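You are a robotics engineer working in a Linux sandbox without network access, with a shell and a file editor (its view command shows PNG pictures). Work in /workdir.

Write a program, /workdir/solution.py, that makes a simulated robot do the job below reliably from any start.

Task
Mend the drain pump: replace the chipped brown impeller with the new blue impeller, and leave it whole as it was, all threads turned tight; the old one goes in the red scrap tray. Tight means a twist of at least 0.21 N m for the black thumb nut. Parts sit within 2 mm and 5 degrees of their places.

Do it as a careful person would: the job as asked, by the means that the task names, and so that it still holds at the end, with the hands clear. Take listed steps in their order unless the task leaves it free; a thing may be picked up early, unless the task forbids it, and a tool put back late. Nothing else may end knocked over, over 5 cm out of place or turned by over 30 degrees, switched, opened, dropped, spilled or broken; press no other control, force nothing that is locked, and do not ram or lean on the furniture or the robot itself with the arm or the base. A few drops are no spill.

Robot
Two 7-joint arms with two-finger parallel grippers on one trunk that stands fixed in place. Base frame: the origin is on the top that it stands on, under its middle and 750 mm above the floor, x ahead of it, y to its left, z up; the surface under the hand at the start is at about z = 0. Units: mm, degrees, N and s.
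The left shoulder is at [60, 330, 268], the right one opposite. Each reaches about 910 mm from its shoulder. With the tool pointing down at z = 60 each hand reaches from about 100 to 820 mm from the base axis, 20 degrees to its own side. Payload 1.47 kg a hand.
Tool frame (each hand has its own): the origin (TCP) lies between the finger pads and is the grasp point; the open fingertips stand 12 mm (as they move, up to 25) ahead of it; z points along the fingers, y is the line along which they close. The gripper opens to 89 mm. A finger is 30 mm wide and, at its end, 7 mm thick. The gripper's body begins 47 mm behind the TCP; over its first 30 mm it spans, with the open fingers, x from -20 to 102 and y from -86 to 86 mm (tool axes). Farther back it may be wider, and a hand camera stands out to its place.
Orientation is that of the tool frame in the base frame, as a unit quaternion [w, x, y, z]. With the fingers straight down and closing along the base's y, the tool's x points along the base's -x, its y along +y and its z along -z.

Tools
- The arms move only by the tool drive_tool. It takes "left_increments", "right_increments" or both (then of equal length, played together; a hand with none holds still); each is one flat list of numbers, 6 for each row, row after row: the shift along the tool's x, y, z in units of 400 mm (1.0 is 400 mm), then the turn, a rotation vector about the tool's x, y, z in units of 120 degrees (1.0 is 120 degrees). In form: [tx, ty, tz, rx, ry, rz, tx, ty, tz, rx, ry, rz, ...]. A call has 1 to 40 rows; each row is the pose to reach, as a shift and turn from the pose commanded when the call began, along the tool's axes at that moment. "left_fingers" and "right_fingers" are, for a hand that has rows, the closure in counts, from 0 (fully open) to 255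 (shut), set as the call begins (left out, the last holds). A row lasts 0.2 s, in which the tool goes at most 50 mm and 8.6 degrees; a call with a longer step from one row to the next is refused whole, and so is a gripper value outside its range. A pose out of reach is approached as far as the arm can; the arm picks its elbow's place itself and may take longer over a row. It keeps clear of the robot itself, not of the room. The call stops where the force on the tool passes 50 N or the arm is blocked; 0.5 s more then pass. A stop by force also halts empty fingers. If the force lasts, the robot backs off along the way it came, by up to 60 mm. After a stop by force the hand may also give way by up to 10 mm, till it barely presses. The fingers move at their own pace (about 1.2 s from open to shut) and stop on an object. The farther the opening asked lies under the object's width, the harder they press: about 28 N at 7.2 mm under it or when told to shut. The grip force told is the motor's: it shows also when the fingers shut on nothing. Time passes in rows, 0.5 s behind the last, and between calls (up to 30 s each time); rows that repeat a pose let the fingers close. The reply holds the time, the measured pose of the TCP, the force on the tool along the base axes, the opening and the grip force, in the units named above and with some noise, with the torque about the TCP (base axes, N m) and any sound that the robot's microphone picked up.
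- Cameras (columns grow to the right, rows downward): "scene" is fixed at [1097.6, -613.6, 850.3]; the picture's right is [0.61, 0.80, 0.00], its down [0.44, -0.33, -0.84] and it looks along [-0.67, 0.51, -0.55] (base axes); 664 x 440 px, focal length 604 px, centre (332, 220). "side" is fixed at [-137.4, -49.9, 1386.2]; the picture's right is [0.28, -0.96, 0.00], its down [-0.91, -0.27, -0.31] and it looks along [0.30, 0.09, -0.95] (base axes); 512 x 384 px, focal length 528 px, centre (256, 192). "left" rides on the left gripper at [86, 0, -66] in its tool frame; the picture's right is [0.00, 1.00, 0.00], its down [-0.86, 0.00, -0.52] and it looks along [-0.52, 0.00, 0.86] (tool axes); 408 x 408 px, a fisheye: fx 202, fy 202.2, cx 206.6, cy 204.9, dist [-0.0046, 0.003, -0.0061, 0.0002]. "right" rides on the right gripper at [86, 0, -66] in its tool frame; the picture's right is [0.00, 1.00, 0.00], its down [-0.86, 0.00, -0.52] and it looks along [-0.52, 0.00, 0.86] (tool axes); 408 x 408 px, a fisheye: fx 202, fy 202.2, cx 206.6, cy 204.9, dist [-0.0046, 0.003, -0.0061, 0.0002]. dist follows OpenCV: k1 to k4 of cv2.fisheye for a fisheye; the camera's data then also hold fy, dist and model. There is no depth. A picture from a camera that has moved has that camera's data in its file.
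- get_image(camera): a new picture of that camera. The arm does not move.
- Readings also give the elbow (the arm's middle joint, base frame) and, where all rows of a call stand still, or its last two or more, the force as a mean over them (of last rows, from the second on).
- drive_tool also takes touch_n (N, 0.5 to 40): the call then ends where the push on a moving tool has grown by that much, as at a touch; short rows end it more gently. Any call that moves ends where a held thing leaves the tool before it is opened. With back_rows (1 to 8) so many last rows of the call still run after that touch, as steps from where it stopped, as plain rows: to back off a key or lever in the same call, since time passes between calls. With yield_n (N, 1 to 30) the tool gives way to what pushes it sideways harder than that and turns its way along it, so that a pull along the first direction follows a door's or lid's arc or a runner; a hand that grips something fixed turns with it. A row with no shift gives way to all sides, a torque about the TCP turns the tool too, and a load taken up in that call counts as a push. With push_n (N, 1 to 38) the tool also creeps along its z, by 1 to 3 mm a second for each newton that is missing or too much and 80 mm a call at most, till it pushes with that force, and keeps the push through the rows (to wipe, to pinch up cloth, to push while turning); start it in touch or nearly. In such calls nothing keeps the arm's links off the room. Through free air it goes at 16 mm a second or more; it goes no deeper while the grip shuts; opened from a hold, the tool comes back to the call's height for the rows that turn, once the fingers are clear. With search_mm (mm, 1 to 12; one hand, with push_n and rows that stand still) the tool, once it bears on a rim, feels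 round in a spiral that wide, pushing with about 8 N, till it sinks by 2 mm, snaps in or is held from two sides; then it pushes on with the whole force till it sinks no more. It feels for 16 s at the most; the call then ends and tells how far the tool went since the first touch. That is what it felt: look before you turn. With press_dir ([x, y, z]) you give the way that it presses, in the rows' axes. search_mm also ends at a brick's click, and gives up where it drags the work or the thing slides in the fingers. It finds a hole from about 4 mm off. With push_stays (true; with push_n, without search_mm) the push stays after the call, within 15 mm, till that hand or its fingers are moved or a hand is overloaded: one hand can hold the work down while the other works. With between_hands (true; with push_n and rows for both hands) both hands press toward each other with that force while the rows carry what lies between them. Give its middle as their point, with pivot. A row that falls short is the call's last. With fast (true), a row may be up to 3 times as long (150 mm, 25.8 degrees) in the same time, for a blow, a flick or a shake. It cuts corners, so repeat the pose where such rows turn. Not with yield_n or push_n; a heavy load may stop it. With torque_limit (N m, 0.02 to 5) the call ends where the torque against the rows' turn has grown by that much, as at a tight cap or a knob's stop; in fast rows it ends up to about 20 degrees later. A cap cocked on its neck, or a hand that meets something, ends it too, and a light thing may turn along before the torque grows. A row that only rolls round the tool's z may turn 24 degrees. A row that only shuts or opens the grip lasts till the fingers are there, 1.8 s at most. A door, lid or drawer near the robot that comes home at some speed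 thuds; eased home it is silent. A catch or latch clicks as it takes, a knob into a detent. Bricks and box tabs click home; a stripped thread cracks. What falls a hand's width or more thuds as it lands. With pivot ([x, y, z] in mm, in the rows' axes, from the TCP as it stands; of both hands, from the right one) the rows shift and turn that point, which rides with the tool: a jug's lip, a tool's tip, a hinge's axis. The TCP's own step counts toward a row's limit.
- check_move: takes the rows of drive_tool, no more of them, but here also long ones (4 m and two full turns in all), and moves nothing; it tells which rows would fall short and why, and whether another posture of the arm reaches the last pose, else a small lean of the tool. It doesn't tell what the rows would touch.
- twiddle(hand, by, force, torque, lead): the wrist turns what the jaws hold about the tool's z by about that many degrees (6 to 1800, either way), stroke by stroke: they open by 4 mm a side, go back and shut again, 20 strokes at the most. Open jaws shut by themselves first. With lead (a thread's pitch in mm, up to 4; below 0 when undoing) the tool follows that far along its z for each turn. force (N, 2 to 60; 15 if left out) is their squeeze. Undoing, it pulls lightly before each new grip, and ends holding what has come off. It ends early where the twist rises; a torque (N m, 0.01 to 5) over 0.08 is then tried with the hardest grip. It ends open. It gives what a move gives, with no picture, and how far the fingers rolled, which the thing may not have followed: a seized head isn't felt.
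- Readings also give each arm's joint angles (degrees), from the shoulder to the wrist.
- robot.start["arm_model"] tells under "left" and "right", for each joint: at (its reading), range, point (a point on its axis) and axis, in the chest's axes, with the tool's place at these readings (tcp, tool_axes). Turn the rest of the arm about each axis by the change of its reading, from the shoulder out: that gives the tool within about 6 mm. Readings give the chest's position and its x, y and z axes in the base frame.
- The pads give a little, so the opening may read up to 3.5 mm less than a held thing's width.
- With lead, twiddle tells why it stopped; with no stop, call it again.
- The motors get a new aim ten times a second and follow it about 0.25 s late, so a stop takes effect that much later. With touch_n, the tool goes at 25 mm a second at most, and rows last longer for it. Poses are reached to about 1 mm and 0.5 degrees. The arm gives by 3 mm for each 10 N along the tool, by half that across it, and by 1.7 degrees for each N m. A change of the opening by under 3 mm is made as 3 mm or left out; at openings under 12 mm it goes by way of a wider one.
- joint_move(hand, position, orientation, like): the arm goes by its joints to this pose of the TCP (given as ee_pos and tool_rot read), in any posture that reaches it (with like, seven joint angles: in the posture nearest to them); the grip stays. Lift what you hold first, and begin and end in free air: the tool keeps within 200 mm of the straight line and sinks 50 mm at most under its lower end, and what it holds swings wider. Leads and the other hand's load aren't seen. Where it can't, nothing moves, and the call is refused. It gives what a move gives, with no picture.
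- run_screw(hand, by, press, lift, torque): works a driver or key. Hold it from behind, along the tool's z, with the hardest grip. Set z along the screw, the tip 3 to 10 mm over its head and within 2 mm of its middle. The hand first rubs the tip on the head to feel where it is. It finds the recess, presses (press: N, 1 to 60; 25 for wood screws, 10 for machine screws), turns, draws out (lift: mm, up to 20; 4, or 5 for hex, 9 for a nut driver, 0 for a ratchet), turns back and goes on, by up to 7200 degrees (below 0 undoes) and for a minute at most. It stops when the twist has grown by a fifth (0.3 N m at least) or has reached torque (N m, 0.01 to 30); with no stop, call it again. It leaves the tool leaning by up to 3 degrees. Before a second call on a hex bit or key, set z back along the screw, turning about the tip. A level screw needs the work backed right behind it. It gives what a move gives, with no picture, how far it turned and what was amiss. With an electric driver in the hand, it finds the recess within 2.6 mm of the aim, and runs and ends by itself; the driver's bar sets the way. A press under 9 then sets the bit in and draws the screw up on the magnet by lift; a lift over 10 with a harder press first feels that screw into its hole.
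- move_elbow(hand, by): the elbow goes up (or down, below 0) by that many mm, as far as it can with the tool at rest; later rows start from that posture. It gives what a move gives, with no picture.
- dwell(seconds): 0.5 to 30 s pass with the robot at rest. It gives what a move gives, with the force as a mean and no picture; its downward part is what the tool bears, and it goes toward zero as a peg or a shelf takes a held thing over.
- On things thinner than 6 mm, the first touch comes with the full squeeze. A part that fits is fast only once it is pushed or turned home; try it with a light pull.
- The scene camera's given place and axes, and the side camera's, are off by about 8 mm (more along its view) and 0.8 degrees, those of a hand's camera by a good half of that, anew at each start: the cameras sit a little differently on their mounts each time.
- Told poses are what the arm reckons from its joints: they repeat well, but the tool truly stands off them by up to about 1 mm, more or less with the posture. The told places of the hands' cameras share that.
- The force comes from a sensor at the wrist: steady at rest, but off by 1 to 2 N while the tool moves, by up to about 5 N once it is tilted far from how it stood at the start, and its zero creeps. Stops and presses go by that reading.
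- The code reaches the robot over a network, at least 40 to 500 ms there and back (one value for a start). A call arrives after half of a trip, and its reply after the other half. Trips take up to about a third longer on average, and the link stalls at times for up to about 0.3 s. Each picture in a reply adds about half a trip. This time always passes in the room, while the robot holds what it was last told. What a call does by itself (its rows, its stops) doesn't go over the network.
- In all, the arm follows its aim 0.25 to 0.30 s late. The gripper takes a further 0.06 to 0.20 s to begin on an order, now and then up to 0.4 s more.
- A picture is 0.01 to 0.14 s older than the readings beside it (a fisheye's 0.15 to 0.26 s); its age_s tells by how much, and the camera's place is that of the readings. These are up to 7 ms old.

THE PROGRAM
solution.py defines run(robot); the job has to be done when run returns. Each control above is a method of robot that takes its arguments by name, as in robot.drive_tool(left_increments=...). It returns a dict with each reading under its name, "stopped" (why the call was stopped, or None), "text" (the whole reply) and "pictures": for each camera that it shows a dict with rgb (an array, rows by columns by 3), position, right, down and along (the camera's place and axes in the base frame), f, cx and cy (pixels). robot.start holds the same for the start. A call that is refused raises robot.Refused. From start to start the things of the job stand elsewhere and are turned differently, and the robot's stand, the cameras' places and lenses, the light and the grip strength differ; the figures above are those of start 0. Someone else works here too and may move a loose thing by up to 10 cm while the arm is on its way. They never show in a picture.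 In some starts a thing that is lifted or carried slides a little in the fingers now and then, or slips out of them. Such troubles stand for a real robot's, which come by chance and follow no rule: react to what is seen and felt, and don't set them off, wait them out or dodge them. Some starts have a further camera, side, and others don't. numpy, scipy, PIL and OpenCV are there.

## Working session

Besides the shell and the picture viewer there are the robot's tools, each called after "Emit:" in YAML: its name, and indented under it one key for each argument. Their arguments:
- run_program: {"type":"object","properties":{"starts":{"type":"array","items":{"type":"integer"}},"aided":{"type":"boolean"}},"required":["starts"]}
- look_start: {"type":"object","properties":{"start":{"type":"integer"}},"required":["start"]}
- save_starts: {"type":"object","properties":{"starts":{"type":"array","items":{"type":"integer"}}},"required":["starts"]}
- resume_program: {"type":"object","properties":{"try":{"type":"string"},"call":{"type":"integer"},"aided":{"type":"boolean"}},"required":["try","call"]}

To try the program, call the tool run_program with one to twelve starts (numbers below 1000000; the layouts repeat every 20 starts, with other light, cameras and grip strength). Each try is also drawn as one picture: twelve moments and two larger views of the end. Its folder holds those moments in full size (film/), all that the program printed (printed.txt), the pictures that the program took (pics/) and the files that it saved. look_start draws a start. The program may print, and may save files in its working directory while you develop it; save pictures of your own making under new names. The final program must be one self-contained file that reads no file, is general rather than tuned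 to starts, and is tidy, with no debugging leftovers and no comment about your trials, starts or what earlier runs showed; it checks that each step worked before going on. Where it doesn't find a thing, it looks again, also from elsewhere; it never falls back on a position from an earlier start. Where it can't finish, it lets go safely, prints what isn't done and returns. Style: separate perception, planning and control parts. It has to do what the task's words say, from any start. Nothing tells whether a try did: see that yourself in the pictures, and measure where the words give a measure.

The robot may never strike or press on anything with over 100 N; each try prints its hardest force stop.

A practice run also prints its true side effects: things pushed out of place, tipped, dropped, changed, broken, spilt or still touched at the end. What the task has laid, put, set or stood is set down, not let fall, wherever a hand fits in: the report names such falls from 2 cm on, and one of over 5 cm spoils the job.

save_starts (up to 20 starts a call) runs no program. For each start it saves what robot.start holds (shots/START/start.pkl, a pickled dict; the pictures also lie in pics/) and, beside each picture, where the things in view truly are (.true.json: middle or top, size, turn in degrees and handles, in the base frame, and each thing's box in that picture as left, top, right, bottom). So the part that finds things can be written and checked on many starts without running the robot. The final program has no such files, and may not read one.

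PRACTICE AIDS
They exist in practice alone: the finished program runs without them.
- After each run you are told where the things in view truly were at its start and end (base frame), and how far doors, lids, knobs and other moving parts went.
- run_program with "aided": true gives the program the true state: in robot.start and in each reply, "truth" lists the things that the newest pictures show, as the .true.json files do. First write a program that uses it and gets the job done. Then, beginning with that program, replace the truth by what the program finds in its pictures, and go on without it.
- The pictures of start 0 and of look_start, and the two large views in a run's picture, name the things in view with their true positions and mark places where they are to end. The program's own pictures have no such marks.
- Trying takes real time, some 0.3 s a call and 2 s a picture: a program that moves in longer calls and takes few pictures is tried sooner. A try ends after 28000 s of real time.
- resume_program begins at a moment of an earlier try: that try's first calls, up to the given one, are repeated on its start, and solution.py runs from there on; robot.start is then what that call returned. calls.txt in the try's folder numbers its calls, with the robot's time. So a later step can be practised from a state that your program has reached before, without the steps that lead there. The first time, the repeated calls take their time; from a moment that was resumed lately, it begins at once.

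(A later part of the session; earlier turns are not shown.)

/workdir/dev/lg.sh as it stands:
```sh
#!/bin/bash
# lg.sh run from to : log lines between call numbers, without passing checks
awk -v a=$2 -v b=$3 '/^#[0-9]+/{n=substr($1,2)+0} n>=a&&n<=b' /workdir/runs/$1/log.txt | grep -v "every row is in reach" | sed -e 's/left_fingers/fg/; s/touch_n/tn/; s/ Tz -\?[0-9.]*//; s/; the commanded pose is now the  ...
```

```bash
cd /workdir; grep -n '!!\|^==' runs/022_start112/log.txt | cut -c1-120 | head -30; n=$(grep '== screw on the second' runs/022_start112/log.txt | sed 's/.*#\([0-9]*\).*/\1/'); dev/lg.sh 022_start112 $n $((n+36)) 220; echo; n=$(grep '!!' runs/022_start90/log.txt | head -1| sed 's/.*#\([0-9]*\).*/\1/'); dev/lg.sh 022_start90 $((n-8)) $n 220
```

```text
1:== make room for the left arm #0 w0
6:== find the pump, the board and the tray #4 w14
33:== find the blue impeller #20 w78
47:== take off the first thumb nut #30 w105
87:== take off the second thumb nut #61 w650
125:== take off the cover #90 w1110
147:== put the brown impeller in the scrap tray #107 w1172
203:== fit the blue impeller #155 w1344
262:== put the cover back #201 w1471
299:== screw on the first thumb nut #227 w1555
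358:== screw on the second thumb nut #271 w1995
371:!! #280 Trying to screw on the second thumb nut: the thumb nut no longer lies where it was seen.
396:!! #297 Trying to screw on the second thumb nut: the thumb nut no longer lies where it was seen.
421:!! #314 Trying to screw on the second thumb nut: the thumb nut no longer lies where it was seen.
446:!! #331 Trying to screw on the second thumb nut: the thumb nut no longer lies where it was seen.
471:!! #348 Trying to screw on the second thumb nut: the thumb nut no longer lies where it was seen.
496:!! #365 Trying to screw on the second thumb nut: the thumb nut no longer lies where it was seen.
521:!! #382 Trying to screw on the second thumb nut: the thumb nut no longer lies where it was seen.
546:!! #399 Trying to screw on the second thumb nut: the thumb nut no longer lies where it was seen.
571:!! #416 Trying to screw on the second thumb nut: the thumb nut no longer lies where it was seen.
596:!! #433 Trying to screw on the second thumb nut: the thumb nut no longer lies where it was seen.
597:== take the hands clear #433 w2480
600:!! #435 Not done: screw on the second thumb nut; check that the first thumb nut is still tight.
#271 pic52 motor 283,-192,59 -76 0; blue 284,-193,82 -165 0; cover 270,-193,98 -75 0; nut 162,97,9 -109 0; nut 296,-243,114 -168 0; brown 246,230,14 -139 0
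  * follow_pump [282.7 -191.2 0.0] y-75.0 t0.0ag 0.63 0.1s
  * find_on_pegs thumb nut -0.1ag 0.67 0.1s
== screw on the second thumb nut #271 w1995
#273 t962 w2001 drive L20  -> [102.3 133.0 115.7] y149.9 t179.7 F [0.3, -0.4, -0.1] op 44.0 J 63 18 34  
#274 t964 w2003 drive L3  -> [102.2 131.5 81.3] y149.9 t179.7 F [0.6, -0.8, 0.2] op 44.0 J 64 20 34  
#275 pic53 motor 283,-192,59 -76 0; blue 284,-193,82 -165 0; cover 270,-193,98 -75 0; nut 162,97,9 -109 0; nut 296,-243,114 -168 0; brown 246,230,14 -139 0
#276 t966 w2006 drive L7  -> [153.2 102.4 80.8] y149.9 t179.8 F [0.3, -0.3, 0.0] op 44.0 J 53 18 27  
#277 pic54 motor 283,-192,59 -76 0; blue 284,-193,82 -165 0; cover 270,-193,98 -75 0; nut 162,97,9 -109 0; nut 296,-243,114 -168 0; brown 246,230,14 -139 0
  * sight_part thumb nut[[161, 97, 14]] 0.1s
  * find_part thumb nut[160.5 97.7 0.0] y-1.4 t0.0ag 0.67 0.69 0.8s
#279 t970 w2012 drive L9 fg=132.0 -> [160.5 98.4 66.2] y178.6 t180.0 F [0.3, -0.5, 0.4] op 44.0 J 47 24 52  
#280 pic55 motor 283,-192,59 -76 0; blue 284,-193,82 -165 0; cover 270,-193,98 -75 0; nut 162,97,9 -109 0; nut 296,-243,114 -168 0; brown 246,230,14 -139 0
  * follow_part thumb nutNone 0.2s
!! #280 Trying to screw on the second thumb nut: the thumb nut no longer lies where it was seen.
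#281 t973 w2016 drive L10 tn=12.0 -> [160.9 98.0 116.6] y178.6 t180.0 F [0.3, -0.4, -0.1] op 44.0 J 47 22 51  
#282 t977 w2020 drive L14  -> [329.7 140.7 340.3] y-163.4 t179.7 F [0.6, -0.7, -0.1] op 44.0 J 25 7 47  
#283 t978 w2021 joint L0 position=[330.0, 140.0, 340.0] like=[35.0, -29.0, 0.0, 125.0, 0.0, 83.0, 51.8] -> [329.7 140.4 340.1] y-163.4 t179.8 F [0.8, -0.5, 0.2] op 44.0 J 33 1 50  
#284 t983 w2026 drive L20  -> [309.3 -38.6 309.8] y56.6 t179.6 F [0.1, -0.6, 0.2] op 44.0 J 56 0 -67  
#285 t986 w2030 drive L11  -> [300.4 -110.3 308.8] y0.1 t179.6 F [0.5, -0.4, 0.0] op 44.0 J 58 3 -118  
#286 pic56 motor 283,-192,59 -76 0; blue 284,-193,82 -165 0; cover 270,-193,98 -75 0; nut 162,97,9 -109 0; nut 296,-243,114 -168 0; brown 246,230,14 -139 0
#287 t989 w2034 drive L12  -> [300.0 129.5 309.5] y0.1 t179.8 F [0.2, -0.8, -0.1] op 44.0 J 53 -10 -133  
#288 pic57 motor 283,-192,59 -76 0; blue 284,-193,82 -165 0; cover 270,-193,98 -75 0; nut 162,97,9 -109 0; nut 296,-243,114 -168 0; brown 246,230,14 -139 0
  * find_pump [283.5 -191.8 0.0] y-75.3 t0.0ag 0.71 0.67 2.2s
  * find_rectangle wood[292.6 30.4 0.0] y79.4 t0.0ag 0.77 0.89 0.1s
  * find_rectangle red[243.8 231.5 0.0] y81.6 t0.0ag 0.51 0.71 0.1s
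  * find_leaflet [445.1 69.5 0.0] y-2.9 t0.0ag 0.88 0.87 0.4s
#290 t998 w2048 drive L20  -> [131.6 132.8 80.7] y127.1 t179.9 F [0.5, 0.0, 0.1] op 44.0 J 51 27 0  
#291 t1000 w2050 drive L6  -> [100.8 132.6 81.0] y150.1 t179.8 F [0.5, -0.6, -0.1] op 44.0 J 58 29 29  
#292 pic58 motor 283,-192,59 -76 0; blue 284,-193,82 -165 0; cover 270,-193,98 -75 0; nut 162,97,9 -109 0; nut 296,-243,114 -168 0; brown 246,230,14 -139 0
#293 t1002 w2054 drive L7  -> [151.2 103.3 80.8] y150.1 t179.8 F [0.3, -0.8, -0.1] op 44.0 J 46 27 22  
#294 pic59 motor 283,-192,59 -76 0; blue 284,-193,82 -165 0; cover 270,-193,98 -75 0; nut 162,97,9 -109 0; nut 296,-243,114 -168 0; brown 246,230,14 -139 0
  * sight_part thumb nut[[160, 97, 14]] 0.1s
  * find_part thumb nut[160.1 97.5 0.0] y4.4 t0.0ag 0.65 0.68 0.9s
#296 t1007 w2061 drive L12 fg=132.0 -> [160.6 97.8 66.2] y-160.5 t179.7 F [0.5, -0.7, -0.2] op 44.0 J 35 39 65  
#297 pic60 motor 283,-192,59 -76 0; blue 284,-193,82 -165 0; cover 270,-193,98 -75 0; nut 162,97,9 -109 0; nut 296,-243,114 -168 0; brown 246,230,14 -139 0
  * follow_part thumb nutNone 0.2s
!! #297 Trying to screw on the second thumb nut: the thumb nut no longer lies where it was seen.
#298 t1011 w2066 drive L11 tn=12.0 -> [160.0 97.4 116.5] y-160.5 t179.7 F [0.7, -0.7, 0.3] op 44.0 J 36 34 65  
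#299 t1014 w2069 drive L14  -> [329.4 140.0 340.0] y-149.6 t179.7 F [0.2, -0.6, 0.1] op 44.0 J 12 17 56  
#300 t1016 w2071 joint L0 position=[330.0, 140.0, 340.0] like=[35.0, -29.0, 0.0, 125.0, 0.0, 83.0, 65.4] -> [329.8 140.0 340.0] y-149.6 t179.8 F [0.5, -0.2, -0.1] op 44.0 J 34 0 65  
#301 t1020 w2077 drive L20  -> [309.8 -24.7 309.9] y71.7 t179.6 F [0.4, -0.6, -0.1] op 44.0 J 58 -3 -53  
#302 t1024 w2080 drive L13  -> [299.5 -109.6 310.3] y0.1 t179.5 F [0.1, -0.7, -0.1] op 44.0 J 60 0 -118  
#303 pic61 motor 283,-192,59 -76 0; blue 284,-193,82 -165 0; cover 270,-193,98 -75 0; nut 162,97,9 -109 0; nut 296,-243,114 -168 0; brown 246,230,14 -139 0
#304 t1027 w2085 drive L11  -> [300.0 130.1 309.3] y0.0 t179.8 F [0.2, -0.5, 0.8] op 44.0 J 56 -12 -132  
#305 pic62 motor 283,-192,59 -76 0; blue 284,-193,82 -165 0; cover 270,-193,98 -75 0; nut 162,97,9 -109 0; nut 296,-243,114 -168 0; brown 246,230,14 -139 0
  * find_pump [283.3 -191.9 0.0] y-75.2 t0.0ag 0.70 0.69 2.5s
  * find_rectangle wood[292.6 30.5 0.0] y79.4 t0.0ag 0.83 0.88 0.1s
  * find_rectangle red[243.4 231.6 0.0] y82.0 t0.0ag 0.50 0.71 0.1s
  * find_leaflet [445.0 69.5 0.0] y-2.9 t0.0ag 0.88 0.86 0.4s
#307 t1036 w2098 drive L20  -> [130.8 132.2 81.3] y126.8 t179.7 F [0.8, -0.9, 0.2] op 44.0 J 52 25 0  

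#226 pic43 motor 334,-239,59 -103 0; blue 334,-239,82 77 0; cover 322,-233,98 -103 0; nut 315,81,17 -97 0; nut 353,-89,9 -10 0; brown 249,242,14 -150 0
  * follow_pump [334.4 -238.5 0.0] y-102.7 t0.0ag 0.74 0.1s
  * find_on_pegs cover 0.1ag 0.65 0.1s
== screw on the first thumb nut #226 w1757
#228 t841 w1762 drive L10  -> [283.7 -88.7 80.8] y179.9 t179.9 F [0.6, -0.4, 0.9] op 43.7 J 52 10 64  
#229 pic44 motor 334,-239,59 -103 0; blue 334,-239,82 77 0; cover 322,-233,98 -103 0; nut 315,81,17 -97 0; nut 353,-89,9 -10 0; brown 249,242,14 -150 0
#230 t844 w1767 drive L7  -> [343.0 -89.0 85.9] y179.9 t179.7 F [0.3, -0.1, 0.9] op 43.7 J 47 8 58  
#231 pic45 motor 334,-239,59 -103 0; blue 334,-239,82 77 0; cover 322,-233,98 -103 0; nut 315,81,17 -97 0; nut 353,-89,9 -10 0; brown 249,242,14 -150 0
  * sight_part thumb nut[[354, -89, 14]] 0.1s
  * find_part thumb nut[353.4 -88.7 0.0] y3.9 t0.0ag 0.68 0.65 0.7s
#233 t849 w1774 drive L10 fg=132.0 -> [353.4 -89.4 65.8] y-146.2 t179.8 F [0.3, -0.2, 0.8] op 43.7 J 52 3 89  
#234 pic46 motor 334,-239,59 -103 0; blue 334,-239,82 77 0; cover 322,-233,98 -103 0; nut 315,81,17 -97 0; nut 397,-18,9 -10 0; brown 249,242,14 -150 0
  * follow_part thumb nutNone 0.2s
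!! #234 Trying to screw on the first thumb nut: the thumb nut no longer lies where it was seen.
```

```bash
cd /workdir; ls runs | tail -20; wc -l src/*; cat src/d_find.py
```

```text
021_start104
021_start105
021_start106
021_start107
021_start108
021_start109
021_start90
021_start97
022_start107
022_start110
022_start111
022_start112
022_start113
022_start114
022_start116
022_start118
022_start119
022_start122
022_start90
022_start97
  107 src/a_geometry.py
  293 src/b_models.py
  281 src/c_fit.py
  371 src/d_find.py
  367 src/e_plan.py
  348 src/f_control.py
  428 src/g_job.py
 2195 total
# =============================================================================
# Perception: finding the things, and what is known about the scene
# =============================================================================

FAINT_MATCH, GOOD_MATCH, CLEAR_MATCH, SURE_MATCH = 0.35, 0.45, 0.52, 0.6
# A search is a tilt of a part's axis, a step in its turn and how many poses are kept.
LEVEL_SEARCHES = [(0, 5, 3), (180, 10, 2)]
LEANING_SEARCHES = [(tilt, 20, 3) for tilt in span(12, 168, 22.5)]
CELL = 3.0
GRID_XS, GRID_YS = np.arange(-150, 750, CELL), np.arange(-660, 660, CELL)
GRID, GRID_SHAPE = lattice(GRID_XS, GRID_YS, (0,)), (len(GRID_XS), len(GRID_YS))
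ROBOT_POSTS = np.array([(60, 330), (60, -330), (0, 0)])
POST_DISTANCE = np.linalg.norm(GRID[:, None, :2] - ROBOT_POSTS, axis=2).min(1).reshape(GRID_SHAPE)


def cells(points):
    """Indices of the grid cells under points."""
    return tuple(np.rint((points[..., axis] - line[0]) / CELL).clip(0, len(line) - 1).astype(int)
                 for axis, line in enumerate((GRID_XS, GRID_YS)))


def within(pose, half_x, half_y, points):
    local = apply(inverse(pose), points)
    return (np.abs(local[..., 0]) < half_x) & (np.abs(local[..., 1]) < half_y)


@dataclass(eq=False)
class Part:
    kind: Kind
    seat: np.ndarray            # its place in the pump's frame
    mounted: bool = True
    lift: float = 0.0           # how high it stands over that place while it is mounted
    pose: np.ndarray = None     # how it lies while it is loose, if that is known
    trace: np.ndarray = None    # the point near which it is to be looked for otherwise

    @property
    def place(self):
        return shift(z=self.lift) @ self.seat


class Scene:
    def __init__(self):
        self.pump = self.board = self.tray = self.leaflet = None
        self.nuts = [Part(THUMB_NUT, shift(x, 0, SLEEVE_Z)) for x in STUD_XS]
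        self.cover = Part(PUMP_COVER, shift(z=DECK_Z))
        self.old = Part(OLD_IMPELLER, shift(z=DECK_Z))
        self.new = Part(NEW_IMPELLER, shift(z=DECK_Z), mounted=False)
        self.parts = [*self.nuts, self.cover, self.old, self.new]
        self.open_table, self.no_parking = np.zeros((2, *GRID_SHAPE), bool)

    def pump_shape(self, without=None):
        shape = PUMP
        for part in self.parts:
            shut_in = self.cover.mounted and part.kind.shape is IMPELLER
            if part.mounted and part is not without and not shut_in:
                shape = shape.plus(part.kind.shape, part.place)
        return shape

    def pose_of(self, part):
        return self.pump @ part.place if part.mounted and self.pump is not None else part.pose

    def middle_of(self, part):
        return apply(self.pose_of(part), part.kind.middle * Z)

    def things(self, without=None):
        """Shapes and poses of all that is known to stand on the table."""
        things = [(PUMP, self.pump), (BOARD, self.board), (TRAY, self.tray),
                  (ROUND_LEAFLET, self.leaflet)]
        things += [(part.kind.shape, self.pose_of(part))
                   for part in self.parts if part is not without]
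        return [(shape, pose) for shape, pose in things if pose is not None]

    def around(self, view, part):
        """A view, knowing what may hide a part in it."""
        for shape, pose in self.things(without=part):
            view = view.behind(shape, pose)
        return view

    def ground(self, points):
        """Height of the flat surface on which something would lie at these points."""
        heights = np.zeros(len(points))
        for pose, half_x, half_y, z in ((self.board, 83, 93, BOARD_Z), (self.pump, 83, 58, PLATE_Z),
                                        (self.tray, 62, 52, TRAY_FLOOR_Z)):
            if pose is not None:
                heights[within(pose, half_x, half_y, points)] = z
        return heights

    def known_heights(self, without=None):
        heights = self.ground(GRID).reshape(GRID_SHAPE)
        for shape, pose in self.things(without):
            points = apply(pose, shape.skin())
            np.maximum.at(heights, cells(points), points[:, 2])
        return ndimage.grey_closing(heights, 2)

    def note_open_table(self, views):
        """Mark where the table is bare, or bears nothing but things of the job."""
        self.open_table |= ndimage.binary_dilation(self.known_heights() > 0, iterations=4)
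        for view in views:
            steep = unit(view.eye - GRID)[:, 2] > 0.6
            bare = steep & (view.sample(view.mask("table"), GRID) == 1)
            self.open_table |= bare.reshape(GRID_SHAPE)

    def heights(self, without=None):
        """A map of heights to keep above. What isn't known is taken to rise steeply."""
        known = self.known_heights(without)
        patches, _ = ndimage.label(~ndimage.binary_opening(~self.open_table, iterations=3))
        unknown = ~np.isin(patches, patches[known > 0]) | (patches == 0)
        heights = np.minimum(2.0 * CELL * ndimage.distance_transform_edt(unknown), 270)
        heights[POST_DISTANCE < 65] = 270
        return np.maximum(heights, known)


def patch_centres(view, colour):
    """Pixels in the middle of patches of a colour, and the angles out to their rims."""
    sizes = view.patch_sizes(colour)
    rows, columns = np.nonzero((sizes == ndimage.maximum_filter(sizes, 7)) & (sizes > 0.008))
    return np.c_[columns, rows], sizes[rows, columns]


def spread(points, gap, count):
    """The first points that lie a gap apart."""
    chosen = []
    for point in points:
        if len(chosen) < count and all(np.linalg.norm(point - other) > gap for other in chosen):
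            chosen.append(point)
    return chosen


def best_of(scored, least=GOOD_MATCH):
    """The pose with the best score, if that is good enough."""
    score, pose = max(scored, key=lambda pair: pair[0], default=(0, None))
    return pose if score >= least else None


def stands_free(view, pose):
    """Whether the table is mostly bare round a place, as it is round the pump."""
    ring = apply(pose, _circle(125, 0, Z, False, 12)[:, 0])
    bare = view.sample(view.mask("table"), ring)
    return np.nansum(bare) > 0.5 * max(np.isfinite(bare).sum(), len(ring) / 2)


def find_pump(views, shape, yaws):
    """Look for the pump around each large colourless patch that stands free on the table."""
    scored = []
    for view in views:
        pixels, sizes = patch_centres(view, "metal")
        spots = view.at_height(pixels, 30)
        distances = np.linalg.norm(spots - view.eye, axis=1)
        spots = [spots[i] * (1, 1, 0) for i in np.argsort(-sizes)
                 if distances[i] < 600 and sizes[i] * distances[i] > 15]
        for spot in spread([spot for spot in spots if stands_free(view, shift(*spot))], 40, 3):
            guesses = [standing(*spot, yaw) for yaw in yaws]
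            for guess in best_slides([view], shape, guesses, disc_lattice(45, 2.5), 4):
                pose = fit([view], shape, guess, (5, 5, 6, 0, 0, 4))
                scored.append((agreement([view], shape, pose) * stands_free(view, pose),
                               shift(z=-pose[2, 3]) @ pose))
    return best_of(scored, CLEAR_MATCH)


def follow_pump(view, shape, pose):
    """The pump's pose in a view, if it still stands about where it did."""
    guesses = [pose @ turn(z=yaw) for yaw in (0, -2, 2, -4, 4)]
    guesses = [pose] + best_slides([view], shape, guesses, disc_lattice(12, 1), 1)
    poses = [fit([view], shape, guess, (3, 3, 0, 0, 0, 2), (3, 2, 2)) for guess in guesses]
    return best_of((agreement([view], shape, pose), pose) for pose in poses)


def find_rectangle(views, shape, colour, least, slack=0):
    """Find the board or the tray as a patch of its colour and about its size.

    It may seem to stand higher or lower than the table by `slack`.
    """
    size, offsets = np.ptp(shape.skin(), axis=0), disc_lattice(16, 2, span(-slack, slack, 6))
    scored = []
    for view in views:
        mask = ndimage.binary_opening(view.mask(colour)).astype(np.uint8)
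        for contour in cv2.findContours(mask, cv2.RETR_EXTERNAL, cv2.CHAIN_APPROX_NONE)[0]:
            outline = view.at_height(contour[:, 0], 0.7 * size[2])[:, :2].astype(np.float32)
            middle, sides, yaw = cv2.minAreaRect(outline)
            if np.abs(np.sort(sides) / np.sort(size[:2]) - 1).max() > 0.3:
                continue
            guesses = [standing(*middle, 0, yaw + quarter + change)
                       for quarter in (0, 90) for change in (-6, -3, 0, 3, 6)]
            for guess in best_slides([view], shape, guesses, offsets, 3):
                pose = fit([view], shape, guess, (5, 5, slack, 0, 0, 3))
                scored.append((agreement([view], shape, pose), shift(z=-pose[2, 3]) @ pose))
    return best_of(scored, least)


def find_leaflet(views):
    """Find the leaning leaflet by its foot: a long white edge that faces the robot."""
    seen = np.array([view.sample(view.mask("metal"), GRID) for view in views])
    white = (np.nansum(seen, axis=0) / (np.isfinite(seen).sum(axis=0) + 0.1)).reshape(GRID_SHAPE)
    feet = lattice(span(250, 700, 9), span(-450, 450, 9), (0,))
    scored = []
    for yaw in span(-30, 30, 3):
        on, off = (white[cells(feet[:, None] + apply(turn(z=yaw), strip))].sum(axis=1)
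                   for strip in (lattice((12,), span(-200, 200, 16), (0,)),
                                 lattice((-12,), span(-200, 200, 16), (0,))))
        scored.append(((on - off).max(), standing(*feet[(on - off).argmax()], yaw)))
    guesses = [guess for _, guess in sorted(scored, key=lambda pair: -pair[0])[:5]]
    poses = [fit(views, LEAFLET, guess, (10, 10, 0, 0, 0, 4), (8, 6, 4, 3, 2))
             for guess in best_slides(views, LEAFLET, guesses, disc_lattice(24, 2), 3)]
    return best_of([(agreement(views, LEAFLET, pose), pose) for pose in poses], SURE_MATCH)


def colour_spots(views, kind):
    """Points at which the views agree on a patch of a part's colour and size, best first."""
    heights = np.arange(10.0, 140, 4)
    maps = [view.patch_sizes(kind.colour) for view in views]
    spots, merits = [np.empty((0, 3))], [np.empty(0)]
    for view in views:
        pixels, sizes = patch_centres(view, kind.colour)
        points = view.at_height(pixels[:, None], heights[None]).reshape(-1, 3)
        radii = np.array([other.sample(sizes, points) * np.linalg.norm(points - other.eye, axis=1)
                          for other, sizes in zip(views, maps)])
        misfit = np.abs(np.log(np.maximum(radii, 1) / kind.bulk))
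        shown = np.isfinite(radii)
        merit = np.where(shown, 1 - misfit, 0).sum(axis=0) / np.sqrt(shown.sum(axis=0) + 0.1)
        merit = merit - 0.003 * np.abs(points[:, 2] - kind.middle - 4)
        best = merit.reshape(-1, len(heights)).argmax(1) + np.arange(len(pixels)) * len(heights)
        spots.append(points[best])
        merits.append(merit[best])
    spots, merits = np.concatenate(spots), np.concatenate(merits)
    order = np.argsort(-merits)
    return spots[order[merits[order] > 0.25]]


def attitudes(kind, tilt, step):
    return [turn(z=heading) @ turn(y=tilt) @ turn(z=spin)
            for heading in span(0, 360, step / max(np.sin(np.radians(tilt)), 1e-3))[:-1]
            for spin in np.arange(0, kind.period or 1, step)]


def match(views, scene, kind, pose):
    """How well a loose part at a pose explains the views, from 0 to about 0.8."""
    points = apply(pose, kind.shape.skin())
    gap = (points[:, 2] - scene.ground(points)).min()
    if gap > 0 and within(scene.pump, 75, 65, pose[:3, 3]):
        gap = min(gap, 2)
    return (agreement(views, kind.shape, pose) * min(1, colour_share(views, kind, pose) / 0.7)
            / (1 + (gap / 5) ** 4))


def refit(views, scene, kind, pose):
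    """Refine a loose part's pose; one that is nearly upright may stand flat on the ground."""
    middle = shift(z=kind.middle)
    shape = Shape().plus(kind.shape, inverse(middle))
    pose = fit(views, shape, pose @ middle, (4, 4, 2, 10, 10, 10), (5, 4, 3, 2, 2))
    pose = pose @ inverse(middle)
    ground = scene.ground(apply(pose, kind.shape.skin(6))).max()
    if tilt_of(pose) < 20 and abs(pose[2, 3] - ground) < 5:
        flat = standing(*(pose @ middle)[:2, 3], ground, yaw_of(pose))
        flat = fit(views, kind.shape, flat, (3, 3, 0, 0, 0, 5), (3, 2, 2))
        if agreement(views, kind.shape, flat) > 0.8 * agreement(views, kind.shape, pose):
            return flat
    return pose


def poses_near(views, scene, kind, pose):
    """Refits of a pose after the likeliest of the turns that a fit alone doesn't find."""
    middle = shift(z=kind.middle)
    spun = [pose @ turn(z=spin) for spin in np.arange(0, kind.period or 1, 4)]
    tipped = [nudged(pose @ middle, np.r_[0, 0, 0, tip]) @ inverse(middle)
              for tip in disc_lattice(10, 5)]
    offsets = disc_lattice(4, 1, (-4, -2, 0, 2, 4))
    return [refit(views, scene, kind, guess) for guesses in (spun, tipped)
            for guess in best_slides(views, kind.shape, guesses, offsets, 2)]


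def poses_at(views, scene, kind, spot, tilt, step, count):
    """The likeliest poses of a part whose bulk lies near a spot, for one tilt of its axis."""
    guesses = []
    for attitude in attitudes(kind, tilt, step):
        pose = shift(*spot) @ attitude @ shift(z=-kind.middle)
        points = apply(pose, kind.shape.skin(6))
        gap = (points[:, 2] - scene.ground(points)).min()
        guesses.append(shift(z=-gap * (gap < 30)) @ pose)
    offsets = disc_lattice(6 + 0.4 * kind.bulk, 2, (-6, -3, 0, 3, 6) if spot[2] > 50 else (0,))
    return [refit(views, scene, kind, guess)
            for guess in best_slides(views, kind.shape, guesses, offsets, count)]


def sight_part(views, scene, part, near, radius):
    """Spots within a radius of a point at which a loose part may lie, best first.

    It lies on the pump or on open ground, which a printed picture of it doesn't.
    """
    spots = colour_spots(views, part.kind)
    spots = spots[np.linalg.norm(spots[:, :2] - near[:2], axis=1) < radius]
    rings = spots[:, None] + _circle(part.kind.bulk + 12, 0, Z, False, 6)[:, 0]
    on_ground = (spots[:, 2] < 55) & (scene.open_table[cells(rings)].mean(axis=1) > 0.35)
    on_ground &= POST_DISTANCE[cells(spots)] > 80
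    spots = spots[on_ground | within(scene.pump, 95, 70, spots)]
    for other in scene.parts:
        alike = {other.kind.colour, part.kind.colour} <= {"black", "grey"}
        if other is not part and alike and scene.pose_of(other) is not None:
            distances = np.linalg.norm(spots - scene.middle_of(other), axis=1)
            spots = spots[distances > other.kind.bulk + 4]
    return spread(spots, part.kind.bulk, 5)


def find_part(views, scene, part, near, radius):
    """A loose part's pose in close views, however it lies.

    Of the poses that match, the one that explains the most edges wins.
    """
    kind = part.kind
    spots = sight_part(views, scene, part, near, radius)
    spots = spread([*spots, near], 10, 5) if spots else []

    def weight(pose):
        return (match(views, scene, kind, pose) - 0.3) * edge_count(views, kind.shape, pose) ** 0.5

    def polished(pose):
        for _ in range(3):
            better = max(poses_near(views, scene, kind, pose), key=weight)
            if weight(better) < weight(pose) + 0.1:
                break
            pose = better
        return pose

    best = None
    for searches in (LEVEL_SEARCHES, LEANING_SEARCHES):
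        for spot in spots:
            poses = [pose for search in searches
                     for pose in poses_at(views, scene, kind, spot, *search)]
            pose = polished(max(poses, key=weight))
            if match(views, scene, kind, pose) >= GOOD_MATCH:
                best = pose if best is None else max(best, pose, key=weight)
            if best is not None and match(views, scene, kind, best) >= SURE_MATCH and (
                    tilt_of(best) < 30 or searches is LEANING_SEARCHES):
                return best
    return best


def follow_part(views, scene, part):
    """A loose part's refined pose, if in the last view it still lies as in the others."""
    kind = part.kind
    guess = slide(views[-1:], kind.shape, part.pose, disc_lattice(3, 1))[1]
    pose = refit(views, scene, kind, guess)
    return best_of([(min(match([view], scene, kind, pose) for view in views), pose)])


def find_on_pegs(view, scene, part):
    """How high a part stands over its seat on the pump; None if it isn't there."""
    kind, seat = part.kind, scene.pump @ part.seat
    view = view.behind(scene.pump_shape(without=part), scene.pump)
    guess = slide([view], kind.shape, seat, lattice((0,), (0,), span(0, 16, 1)))[1]
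    pose = fit([view], kind.shape, guess, (0, 0, 3, 0, 0, 2), (3, 2, 2))
    score = agreement([view], kind.shape, pose) * min(1, colour_share([view], kind, pose) / 0.5)
    return pose[2, 3] - seat[2, 3] if score >= FAINT_MATCH else None


def find_in_hand(view, kind, grip, may_have_slid):
    """A held part's pose in the tool frame, refined from `grip`.

    One picture can't tell the distance well. So a part that has just been taken is
    held to its known depth along the fingers, and one that may have slid down them
    is held to its place across them.
    """
    views = [view.from_tool()]
    xs, zs, sigma = (span(-3, 3, 1), (0,), (2, 1, 0, 2, 2, 3))
    if may_have_slid:
        xs, zs, sigma = ((0,), span(-2, 14, 1), (0, 1, 3, 2, 2, 3))
    spun = [grip @ turn(z=spin) for spin in (span(-12, 12, 2) if kind.period else (0,))]
    guesses = [grip, *best_slides(views, kind.shape, spun, lattice(xs, (-1, 0, 1), zs), 3)]
    poses = [fit(views, kind.shape, guess, sigma, (5, 4, 3, 2, 2)) for guess in guesses]
    return best_of(((agreement(views, kind.shape, pose), pose) for pose in poses), FAINT_MATCH)
```

```bash
cd /workdir; cat src/c_fit.py; cat dev/P.py
```

```text
# =============================================================================
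# Perception: pictures, and fitting models to their edges
# =============================================================================

PICTURE_RADIUS = 216
GRIPPER_BODY_ROW = 308
EDGE_CONTRAST = 2.5
MOUNT_SIGMA = np.array([5.0, 5.0, 6.0, 0.7, 0.7, 0.7])

# Pictures are balanced so that the table top has TABLE_RGB. A colour is then a
# hue, its tolerance, a range of saturation and a range of brightness.
TABLE_RGB = np.float32([0.33, 0.26, 0.45])
COLOURS = {
    "table": (262, 24, (0.24, 0.65), (0.10, 1.00)),
    "wood": (30, 9, (0.25, 0.52), (0.20, 1.50)),
    "red": (3, 9, (0.42, 1.00), (0.12, 1.50)),
    "metal": (0, 180, (0.00, 0.26), (0.02, 2.50)),
    "blue": (218, 13, (0.35, 1.00), (0.07, 1.20)),
    "brown": (29, 10, (0.48, 0.90), (0.07, 0.58)),
    "grey": (0, 180, (0.00, 0.20), (0.04, 0.68)),
    "black": (0, 180, (0.00, 0.20), (0.02, 0.37)),
}


def colour_mask(hsv, colour):
    hue, tolerance, saturation, brightness = COLOURS[colour]
    return ((np.abs(wrap(hsv[..., 0] - hue)) <= tolerance)
            & (hsv[..., 1] >= saturation[0]) & (hsv[..., 1] <= saturation[1])
            & (hsv[..., 2] >= brightness[0]) & (hsv[..., 2] <= brightness[1]))


class View:
    """One picture of the hand camera.

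    `mount` corrects the told camera by a shift and a turn in its own axes; all
    views share the one array.
    """

    def __init__(self, picture, tool, opening, mount):
        self.tool, self.mount = tool, mount
        self.told = shift(*picture["position"])
        self.told[:3, :3] = Rotation.from_matrix(np.column_stack(
            [picture["right"], picture["down"], picture["along"]])).as_matrix()
        self.focal = np.array([picture["f"], picture.get("fy", picture["f"])])
        self.centre = np.array([picture["cx"], picture["cy"]])
        self.distortion = np.r_[np.asarray(picture["dist"], float)[::-1], 1]
        self.smooth = cv2.GaussianBlur(np.array(picture["rgb"], np.float32), (0, 0), 0.6)
        self.blockers = Shape().plus(fingers_shape(round(opening)), tool)

    def from_tool(self):
        """This view with the tool's frame in place of the base frame."""
        view = copy.copy(self)
        view.tool, view.told = np.eye(4), inverse(self.tool) @ self.told
        view.blockers = Shape().plus(self.blockers, inverse(self.tool))
        return view

    def behind(self, shape, pose):
        """This view, knowing that a further shape stands in it."""
        view = copy.copy(self)
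        view.blockers = self.blockers.plus(shape, pose)
        return view

    def camera(self, mount=None):
        mount = self.mount if mount is None else mount
        return self.told @ shift(*mount[:3]) @ turn(*mount[3:])

    @property
    def eye(self):
        return self.camera()[:3, 3]

    def project(self, points, mount=None):
        local = apply(inverse(self.camera(mount)), points)
        radius = np.maximum(np.hypot(local[..., 0], local[..., 1]), 1e-9)
        angle = np.arctan2(radius, local[..., 2])
        bent = angle * np.polyval(self.distortion, np.minimum(angle, 1.5) ** 2)
        return self.centre + local[..., :2] * (bent / radius)[..., None] * self.focal

    def at_height(self, pixels, z):
        """The points at height z that pixels show."""
        offset = (np.asarray(pixels) - self.centre) / self.focal
        angle = bent = np.maximum(np.linalg.norm(offset, axis=-1, keepdims=True), 1e-9)
        for _ in range(4):
            angle = bent / np.polyval(self.distortion, angle ** 2)
        rays = np.concatenate([np.sin(angle) * offset / bent, np.cos(angle)], axis=-1)
        rays = rays @ self.camera()[:3, :3].T
        return self.eye + rays * ((z - self.eye[2]) / np.minimum(rays[..., 2], -0.05))[..., None]

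    def shows(self, points):
        """Which points lie in the picture and not behind the hand or another blocker."""
        pixels = self.project(points)
        shown = ((np.linalg.norm(pixels - self.centre, axis=1) < PICTURE_RADIUS)
                 & (pixels > 4).all(axis=1) & (pixels[:, 0] < self.smooth.shape[1] - 5)
                 & (pixels[:, 1] < GRIPPER_BODY_ROW))
        shown[shown] = ~self.blockers.hides(self.eye, points[shown])
        return shown

    def sample(self, image, points):
        """An image's values where it shows the points; NaN where it doesn't."""
        shown = self.shows(points)
        columns, rows = np.rint(self.project(points[shown])).astype(int).T
        values = np.full(len(points), np.nan)
        values[shown] = image[rows, columns]
        return values

    @cached_property
    def hsv(self):
        table = colour_mask(cv2.cvtColor(self.smooth / 255, cv2.COLOR_RGB2HSV), "table")
        gain = TABLE_RGB / np.median(self.smooth[table], axis=0) if table.sum() > 500 else 1 / 255
        return cv2.cvtColor(self.smooth * np.float32(gain), cv2.COLOR_RGB2HSV)

    def mask(self, colour):
        return colour_mask(self.hsv, colour)

    def patch_sizes(self, colour):
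        """For each pixel, the angle out to the rim of its patch of that colour."""
        mask = ndimage.binary_closing(self.mask(colour), iterations=2)
        holes, _ = ndimage.label(~mask)
        mask |= (np.bincount(holes.ravel()) < 900)[holes]
        mask[GRIPPER_BODY_ROW:] = False
        return cv2.distanceTransform(mask.astype(np.uint8), cv2.DIST_L2, 5) / self.focal[0]

    def model_edges(self, shape, pose):
        """A shape's visible edge points, with their pixels and their normals there."""
        points, tangents = shape.visible_edges(apply(inverse(pose), self.eye))
        placed = apply(pose, points)
        pixels = self.project(placed)
        along = self.project(apply(pose, points + 0.2 * tangents)) - pixels
        distance = np.linalg.norm(placed - self.eye, axis=1)
        end_on = np.linalg.norm(along, axis=1) < 0.2 * 0.3 * self.focal[0] / distance
        keep = self.shows(placed) & ~end_on
        return points[keep], pixels[keep], unit(along[keep, ::-1] * [1, -1])

    def nearest_edges(self, pixels, normals, reach):
        """Offsets along the normals to the picture's edges, and how clear these are."""
        steps = np.arange(-reach - 1, reach + 1.01, 0.5)
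        grid = pixels[:, None] + steps[None, :, None] * normals[:, None]
        sideways = normals[:, None, ::-1] * [1, -1]
        profile = sum(cv2.remap(self.smooth, (grid + side * sideways).astype(np.float32), None,
                                cv2.INTER_LINEAR) for side in (-0.8, 0, 0.8)) / 3
        slope = np.linalg.norm(profile[:, 2:] - profile[:, :-2], axis=2)
        before, here, after = slope[:, :-2], slope[:, 1:-1], slope[:, 2:]
        steps = steps[2:-2]
        merit = np.sqrt(here) * np.exp(-(steps / reach) ** 2) * ((here >= before) & (here > after))
        best = np.arange(len(pixels)), merit.argmax(axis=1)
        bend = np.minimum(before[best] - 2 * here[best] + after[best], -1e-6)
        offset = steps[best[1]] + np.clip(0.25 * (before[best] - after[best]) / bend, -0.25, 0.25)
        clarity = here[best] ** 2 / (here[best] ** 2 + (2 * EDGE_CONTRAST) ** 2)
        return offset, clarity * (merit[best] > 0)

    @cached_property
    def edge_maps(self):
        """Edge strength for each of 8 directions, spread by a pixel or two."""
        dx, dy = (cv2.Sobel(self.smooth, cv2.CV_32F, *order, scale=1 / 8)
                  for order in ((1, 0), (0, 1)))
        total = (dx ** 2 + dy ** 2).sum(axis=2) + 1e-6
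        maps = []
        for angle in np.arange(8, dtype=np.float32) * np.pi / 8:
            energy = ((dx * np.cos(angle) + dy * np.sin(angle)) ** 2).sum(axis=2)
            strength = energy / (energy + (3 * EDGE_CONTRAST) ** 2) * (energy / total) ** 3
            maps.append(cv2.GaussianBlur(cv2.dilate(strength, np.ones((2, 2))), (0, 0), 1.0))
        return np.stack(maps)


def slide(views, shape, pose, offsets):
    """Try a shape at each of many small offsets (base axes): best score and pose."""
    scores, count = np.zeros(len(offsets)), 10
    for view in views:
        points, pixels, normals = view.model_edges(shape, pose)
        keep = slice(None, None, max(1, len(points) // 150))
        placed, pixels, normals = apply(pose, points[keep]), pixels[keep], normals[keep]
        flow = np.stack([view.project(placed + axis) - pixels for axis in (X, Y, Z)])
        moved = pixels + np.tensordot(offsets, flow, axes=1)
        moved = np.clip(np.rint(moved), 0, view.edge_maps.shape[1] - 1).astype(int)
        direction = np.rint(np.arctan2(normals[:, 1], normals[:, 0]) * 8 / np.pi).astype(int) % 8
        scores += view.edge_maps[direction, moved[..., 1], moved[..., 0]].sum(axis=1)
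        count += len(pixels)
    return scores.max() / count, shift(*offsets[scores.argmax()]) @ pose


def best_slides(views, shape, poses, offsets, count):
    tried = sorted((slide(views, shape, pose, offsets) for pose in poses), key=lambda t: -t[0])
    return [pose for _, pose in tried[:count]]


def nudged(pose, change):
    """A pose shifted and turned about its own origin, along the base axes."""
    result = turn(*change[3:6]) @ pose
    result[:3, 3] = pose[:3, 3] + change[:3]
    return result


def solve(residuals, start, sigma, rounds):
    """Robust Gauss-Newton with a prior around zero; a sigma of 0 holds a value."""
    value, free = start.copy(), np.flatnonzero(sigma)
    for _ in range(rounds):
        errors, weights, scale = residuals(value)
        jacobian = np.stack([(residuals(value + step)[0] - errors) / 0.02
                             for step in 0.02 * np.eye(len(value))[free]], axis=1)
        weights = weights / (1 + (errors / scale) ** 2) ** 2
        normal = jacobian.T @ (jacobian * weights[:, None]) + np.diag(sigma[free] ** -2.0)
        slope = jacobian.T @ (weights * errors) + value[free] / sigma[free] ** 2
        value[free] -= np.linalg.solve(normal, slope)
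    return value


def fit(views, shape, pose, sigma, reaches=(4, 3, 2, 2), with_mount=False):
    """Refine a pose on the edges in the views, and if asked the camera's mount too.

    sigma tells how far each of x, y, z and the turns about them may be off.
    """
    mount = views[0].mount
    value = np.r_[np.zeros(6), mount]
    sigma = np.r_[sigma, MOUNT_SIGMA * with_mount]
    for reach in reaches:
        matches, clarities = [], []
        for view in views:
            points, pixels, normals = view.model_edges(shape, nudged(pose, value))
            if len(points):
                offset, clarity = view.nearest_edges(pixels, normals, reach)
                matches.append((view, points, pixels + offset[:, None] * normals, normals))
                clarities.append(clarity)
        if not matches:
            break

        def residuals(trial):
            placed = nudged(pose, trial)
            errors = [((view.project(apply(placed, points), trial[6:]) - found) * normals).sum(1)
                      for view, points, found, normals in matches]
            return np.concatenate(errors), np.concatenate(clarities), 0.6 * reach

        value = solve(residuals, value, sigma, rounds=2)
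        mount[:] = value[6:]
    return nudged(pose, value)


def agreement(views, shape, pose):
    """The share of a shape's visible edges that the pictures bear out."""
    support, count = 0.0, 10.0
    for view in views:
        points, pixels, normals = view.model_edges(shape, pose)
        if len(points):
            offset, clarity = view.nearest_edges(pixels, normals, 2.5)
            support += (clarity * np.exp(-(offset / 1.2) ** 2)).sum()
            count += len(points)
    return support / count


def edge_count(views, shape, pose):
    return sum(len(view.model_edges(shape, pose)[0]) for view in views)


def colour_share(views, kind, pose):
    """The share of a part's outline that is filled with its colour."""
    points = apply(pose, kind.shape.skin(6))
    points += 0.15 * (apply(pose, kind.middle * Z) - points)
    values = np.concatenate([view.sample(view.mask(kind.colour), points) for view in views])
    return np.nansum(values) / (np.isfinite(values).sum() + 5)


def calibrate(views, shape, pose):
    """Find the camera's mount from several views of one standing thing; gives its pose."""
    corners, mount = lattice((-60, 60), (-40, 40), (0, 120)), views[0].mount

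    def seen_corners(view, radius):
        guesses = [pose @ turn(z=yaw) for yaw in (-4, -2, 0, 2, 4)]
        seen = best_slides([view], shape, guesses, disc_lattice(radius, 1.5, (-6, 0, 6)), 1)[0]
        return view.project(apply(fit([view], shape, seen, (5, 5, 6, 1, 1, 3)), corners))

    def residuals(trial):
        placed = apply(nudged(pose, trial), corners)
        errors = np.ravel([view.project(placed, trial[6:]) for view in views]) - np.ravel(pixels)
        return errors, np.ones(len(errors)), 20

    sigma = np.r_[20, 20, 0, 0, 0, 10, MOUNT_SIGMA]
    for radius in (18, 18, 9):
        pixels = [seen_corners(view, radius) for view in views]
        value = solve(residuals, np.r_[np.zeros(6), mount], sigma, rounds=3)
        pose, mount[:] = nudged(pose, value), value[6:]
    return fit(views, shape, pose, (5, 5, 0, 0, 0, 3), (3, 3, 2, 2, 2), True)


import sys,glob,pickle,os,time,json
exec(compile(''.join(open(f).read() for f in sorted(glob.glob('/workdir/src/[a-h]_*.py'))),'src','exec'))
from mont import mont
np.set_printoptions(precision=2,suppress=True,linewidth=200)
def load(run): return [s for s in pickle.load(open(f'/workdir/runs/{run}/shots.pkl','rb')) if s['cam']=='left']
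def toolpose(r,h='left'):
    T=shift(*r[h+'_ee_pos']); T[:3,:3]=Rotation.from_quat(np.roll(r[h+'_tool_rot'],-1)).as_matrix(); return T
def mkview(s,mount):
    v=View(s['pic'],toolpose(s['read']),s['read']['left_opening'],mount); v.rgb=np.ascontiguousarray(s['pic']['rgb']); return v
def th(s,name): return [t for t in (s['truth'] or []) if name in t['name'] and 'centre' in t]
def overlay(view,shape,pose,k=4,half=None,col=(0,255,0)):
    im=cv2.resize(view.rgb,None,fx=k,fy=k,interpolation=cv2.INTER_CUBIC)
    _,px,n=view.model_edges(shape,pose)
    for p in px: cv2.circle(im,tuple(np.rint((p+0.5)*k-0.5).astype(int).tolist()),1,col,-1)
    if half:
        c=((px.min(0)+px.max(0))/2) if len(px) else np.array([204,204]); c=np.clip(c,half,408-half).astype(int)
        im=im[(c[1]-half)*k:(c[1]+half)*k,(c[0]-half)*k:(c[0]+half)*k]
    return im
def whole(nuts=(0,1)):
    s=PUMP.plus(COVER,shift(z=DECK_Z))
    for i in nuts: s=s.plus(NUT,shift(STUD_XS[i],0,SLEEVE_Z))
    return s
MOUNTS={'0':[-0.9,-2.77,-3.61,-0.07,0.35,0.39],'4':[4.83,2.66,3.73,0.02,0.27,0.06],'8':[1.27,3.08,3.24,0.34,-0.12,-0.12],'14':[-0.13,0.33,-3.45,-0.2,0.1,-0.22],'22':[2.74,4.39,-5.11,0.05,0.07,0.06],'25':[-0.6,6.61,3.82,-0.41,0.29,0.16]}
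def starttruth(k):
    T={}
    for f in glob.glob(f'/workdir/shots/{k}/pics/*.true.json'):
        d=json.load(open(f)); d=d if isinstance(d,list) else d.get('things',d)
        for t in d: T.setdefault(t['name'],t)
    return T
def scene_of(run,n):
    st=pickle.load(open(f'/workdir/runs/{run}/state_{n}.pkl','rb')); sc=Scene()
    sc.pump,sc.board,sc.tray=st['pump'],st['board'],st['tray']
    sc.leaflet=st.get('leaflet')
    sc.open_table=np.unpackbits(st['open'])[:sc.open_table.size].reshape(GRID_SHAPE).astype(bool)
    for p,(m,l,po,tr) in zip(sc.parts,st['parts']): p.mounted,p.lift,p.pose,p.trace=m,l,po,tr
    return sc,st['mount']
def ps(T): return 'None' if T is None else '[%.1f %.1f %.1f] y%.1f t%.1f' % (*T[:3, 3], wrap(yaw_of(T)), tilt_of(T))
```

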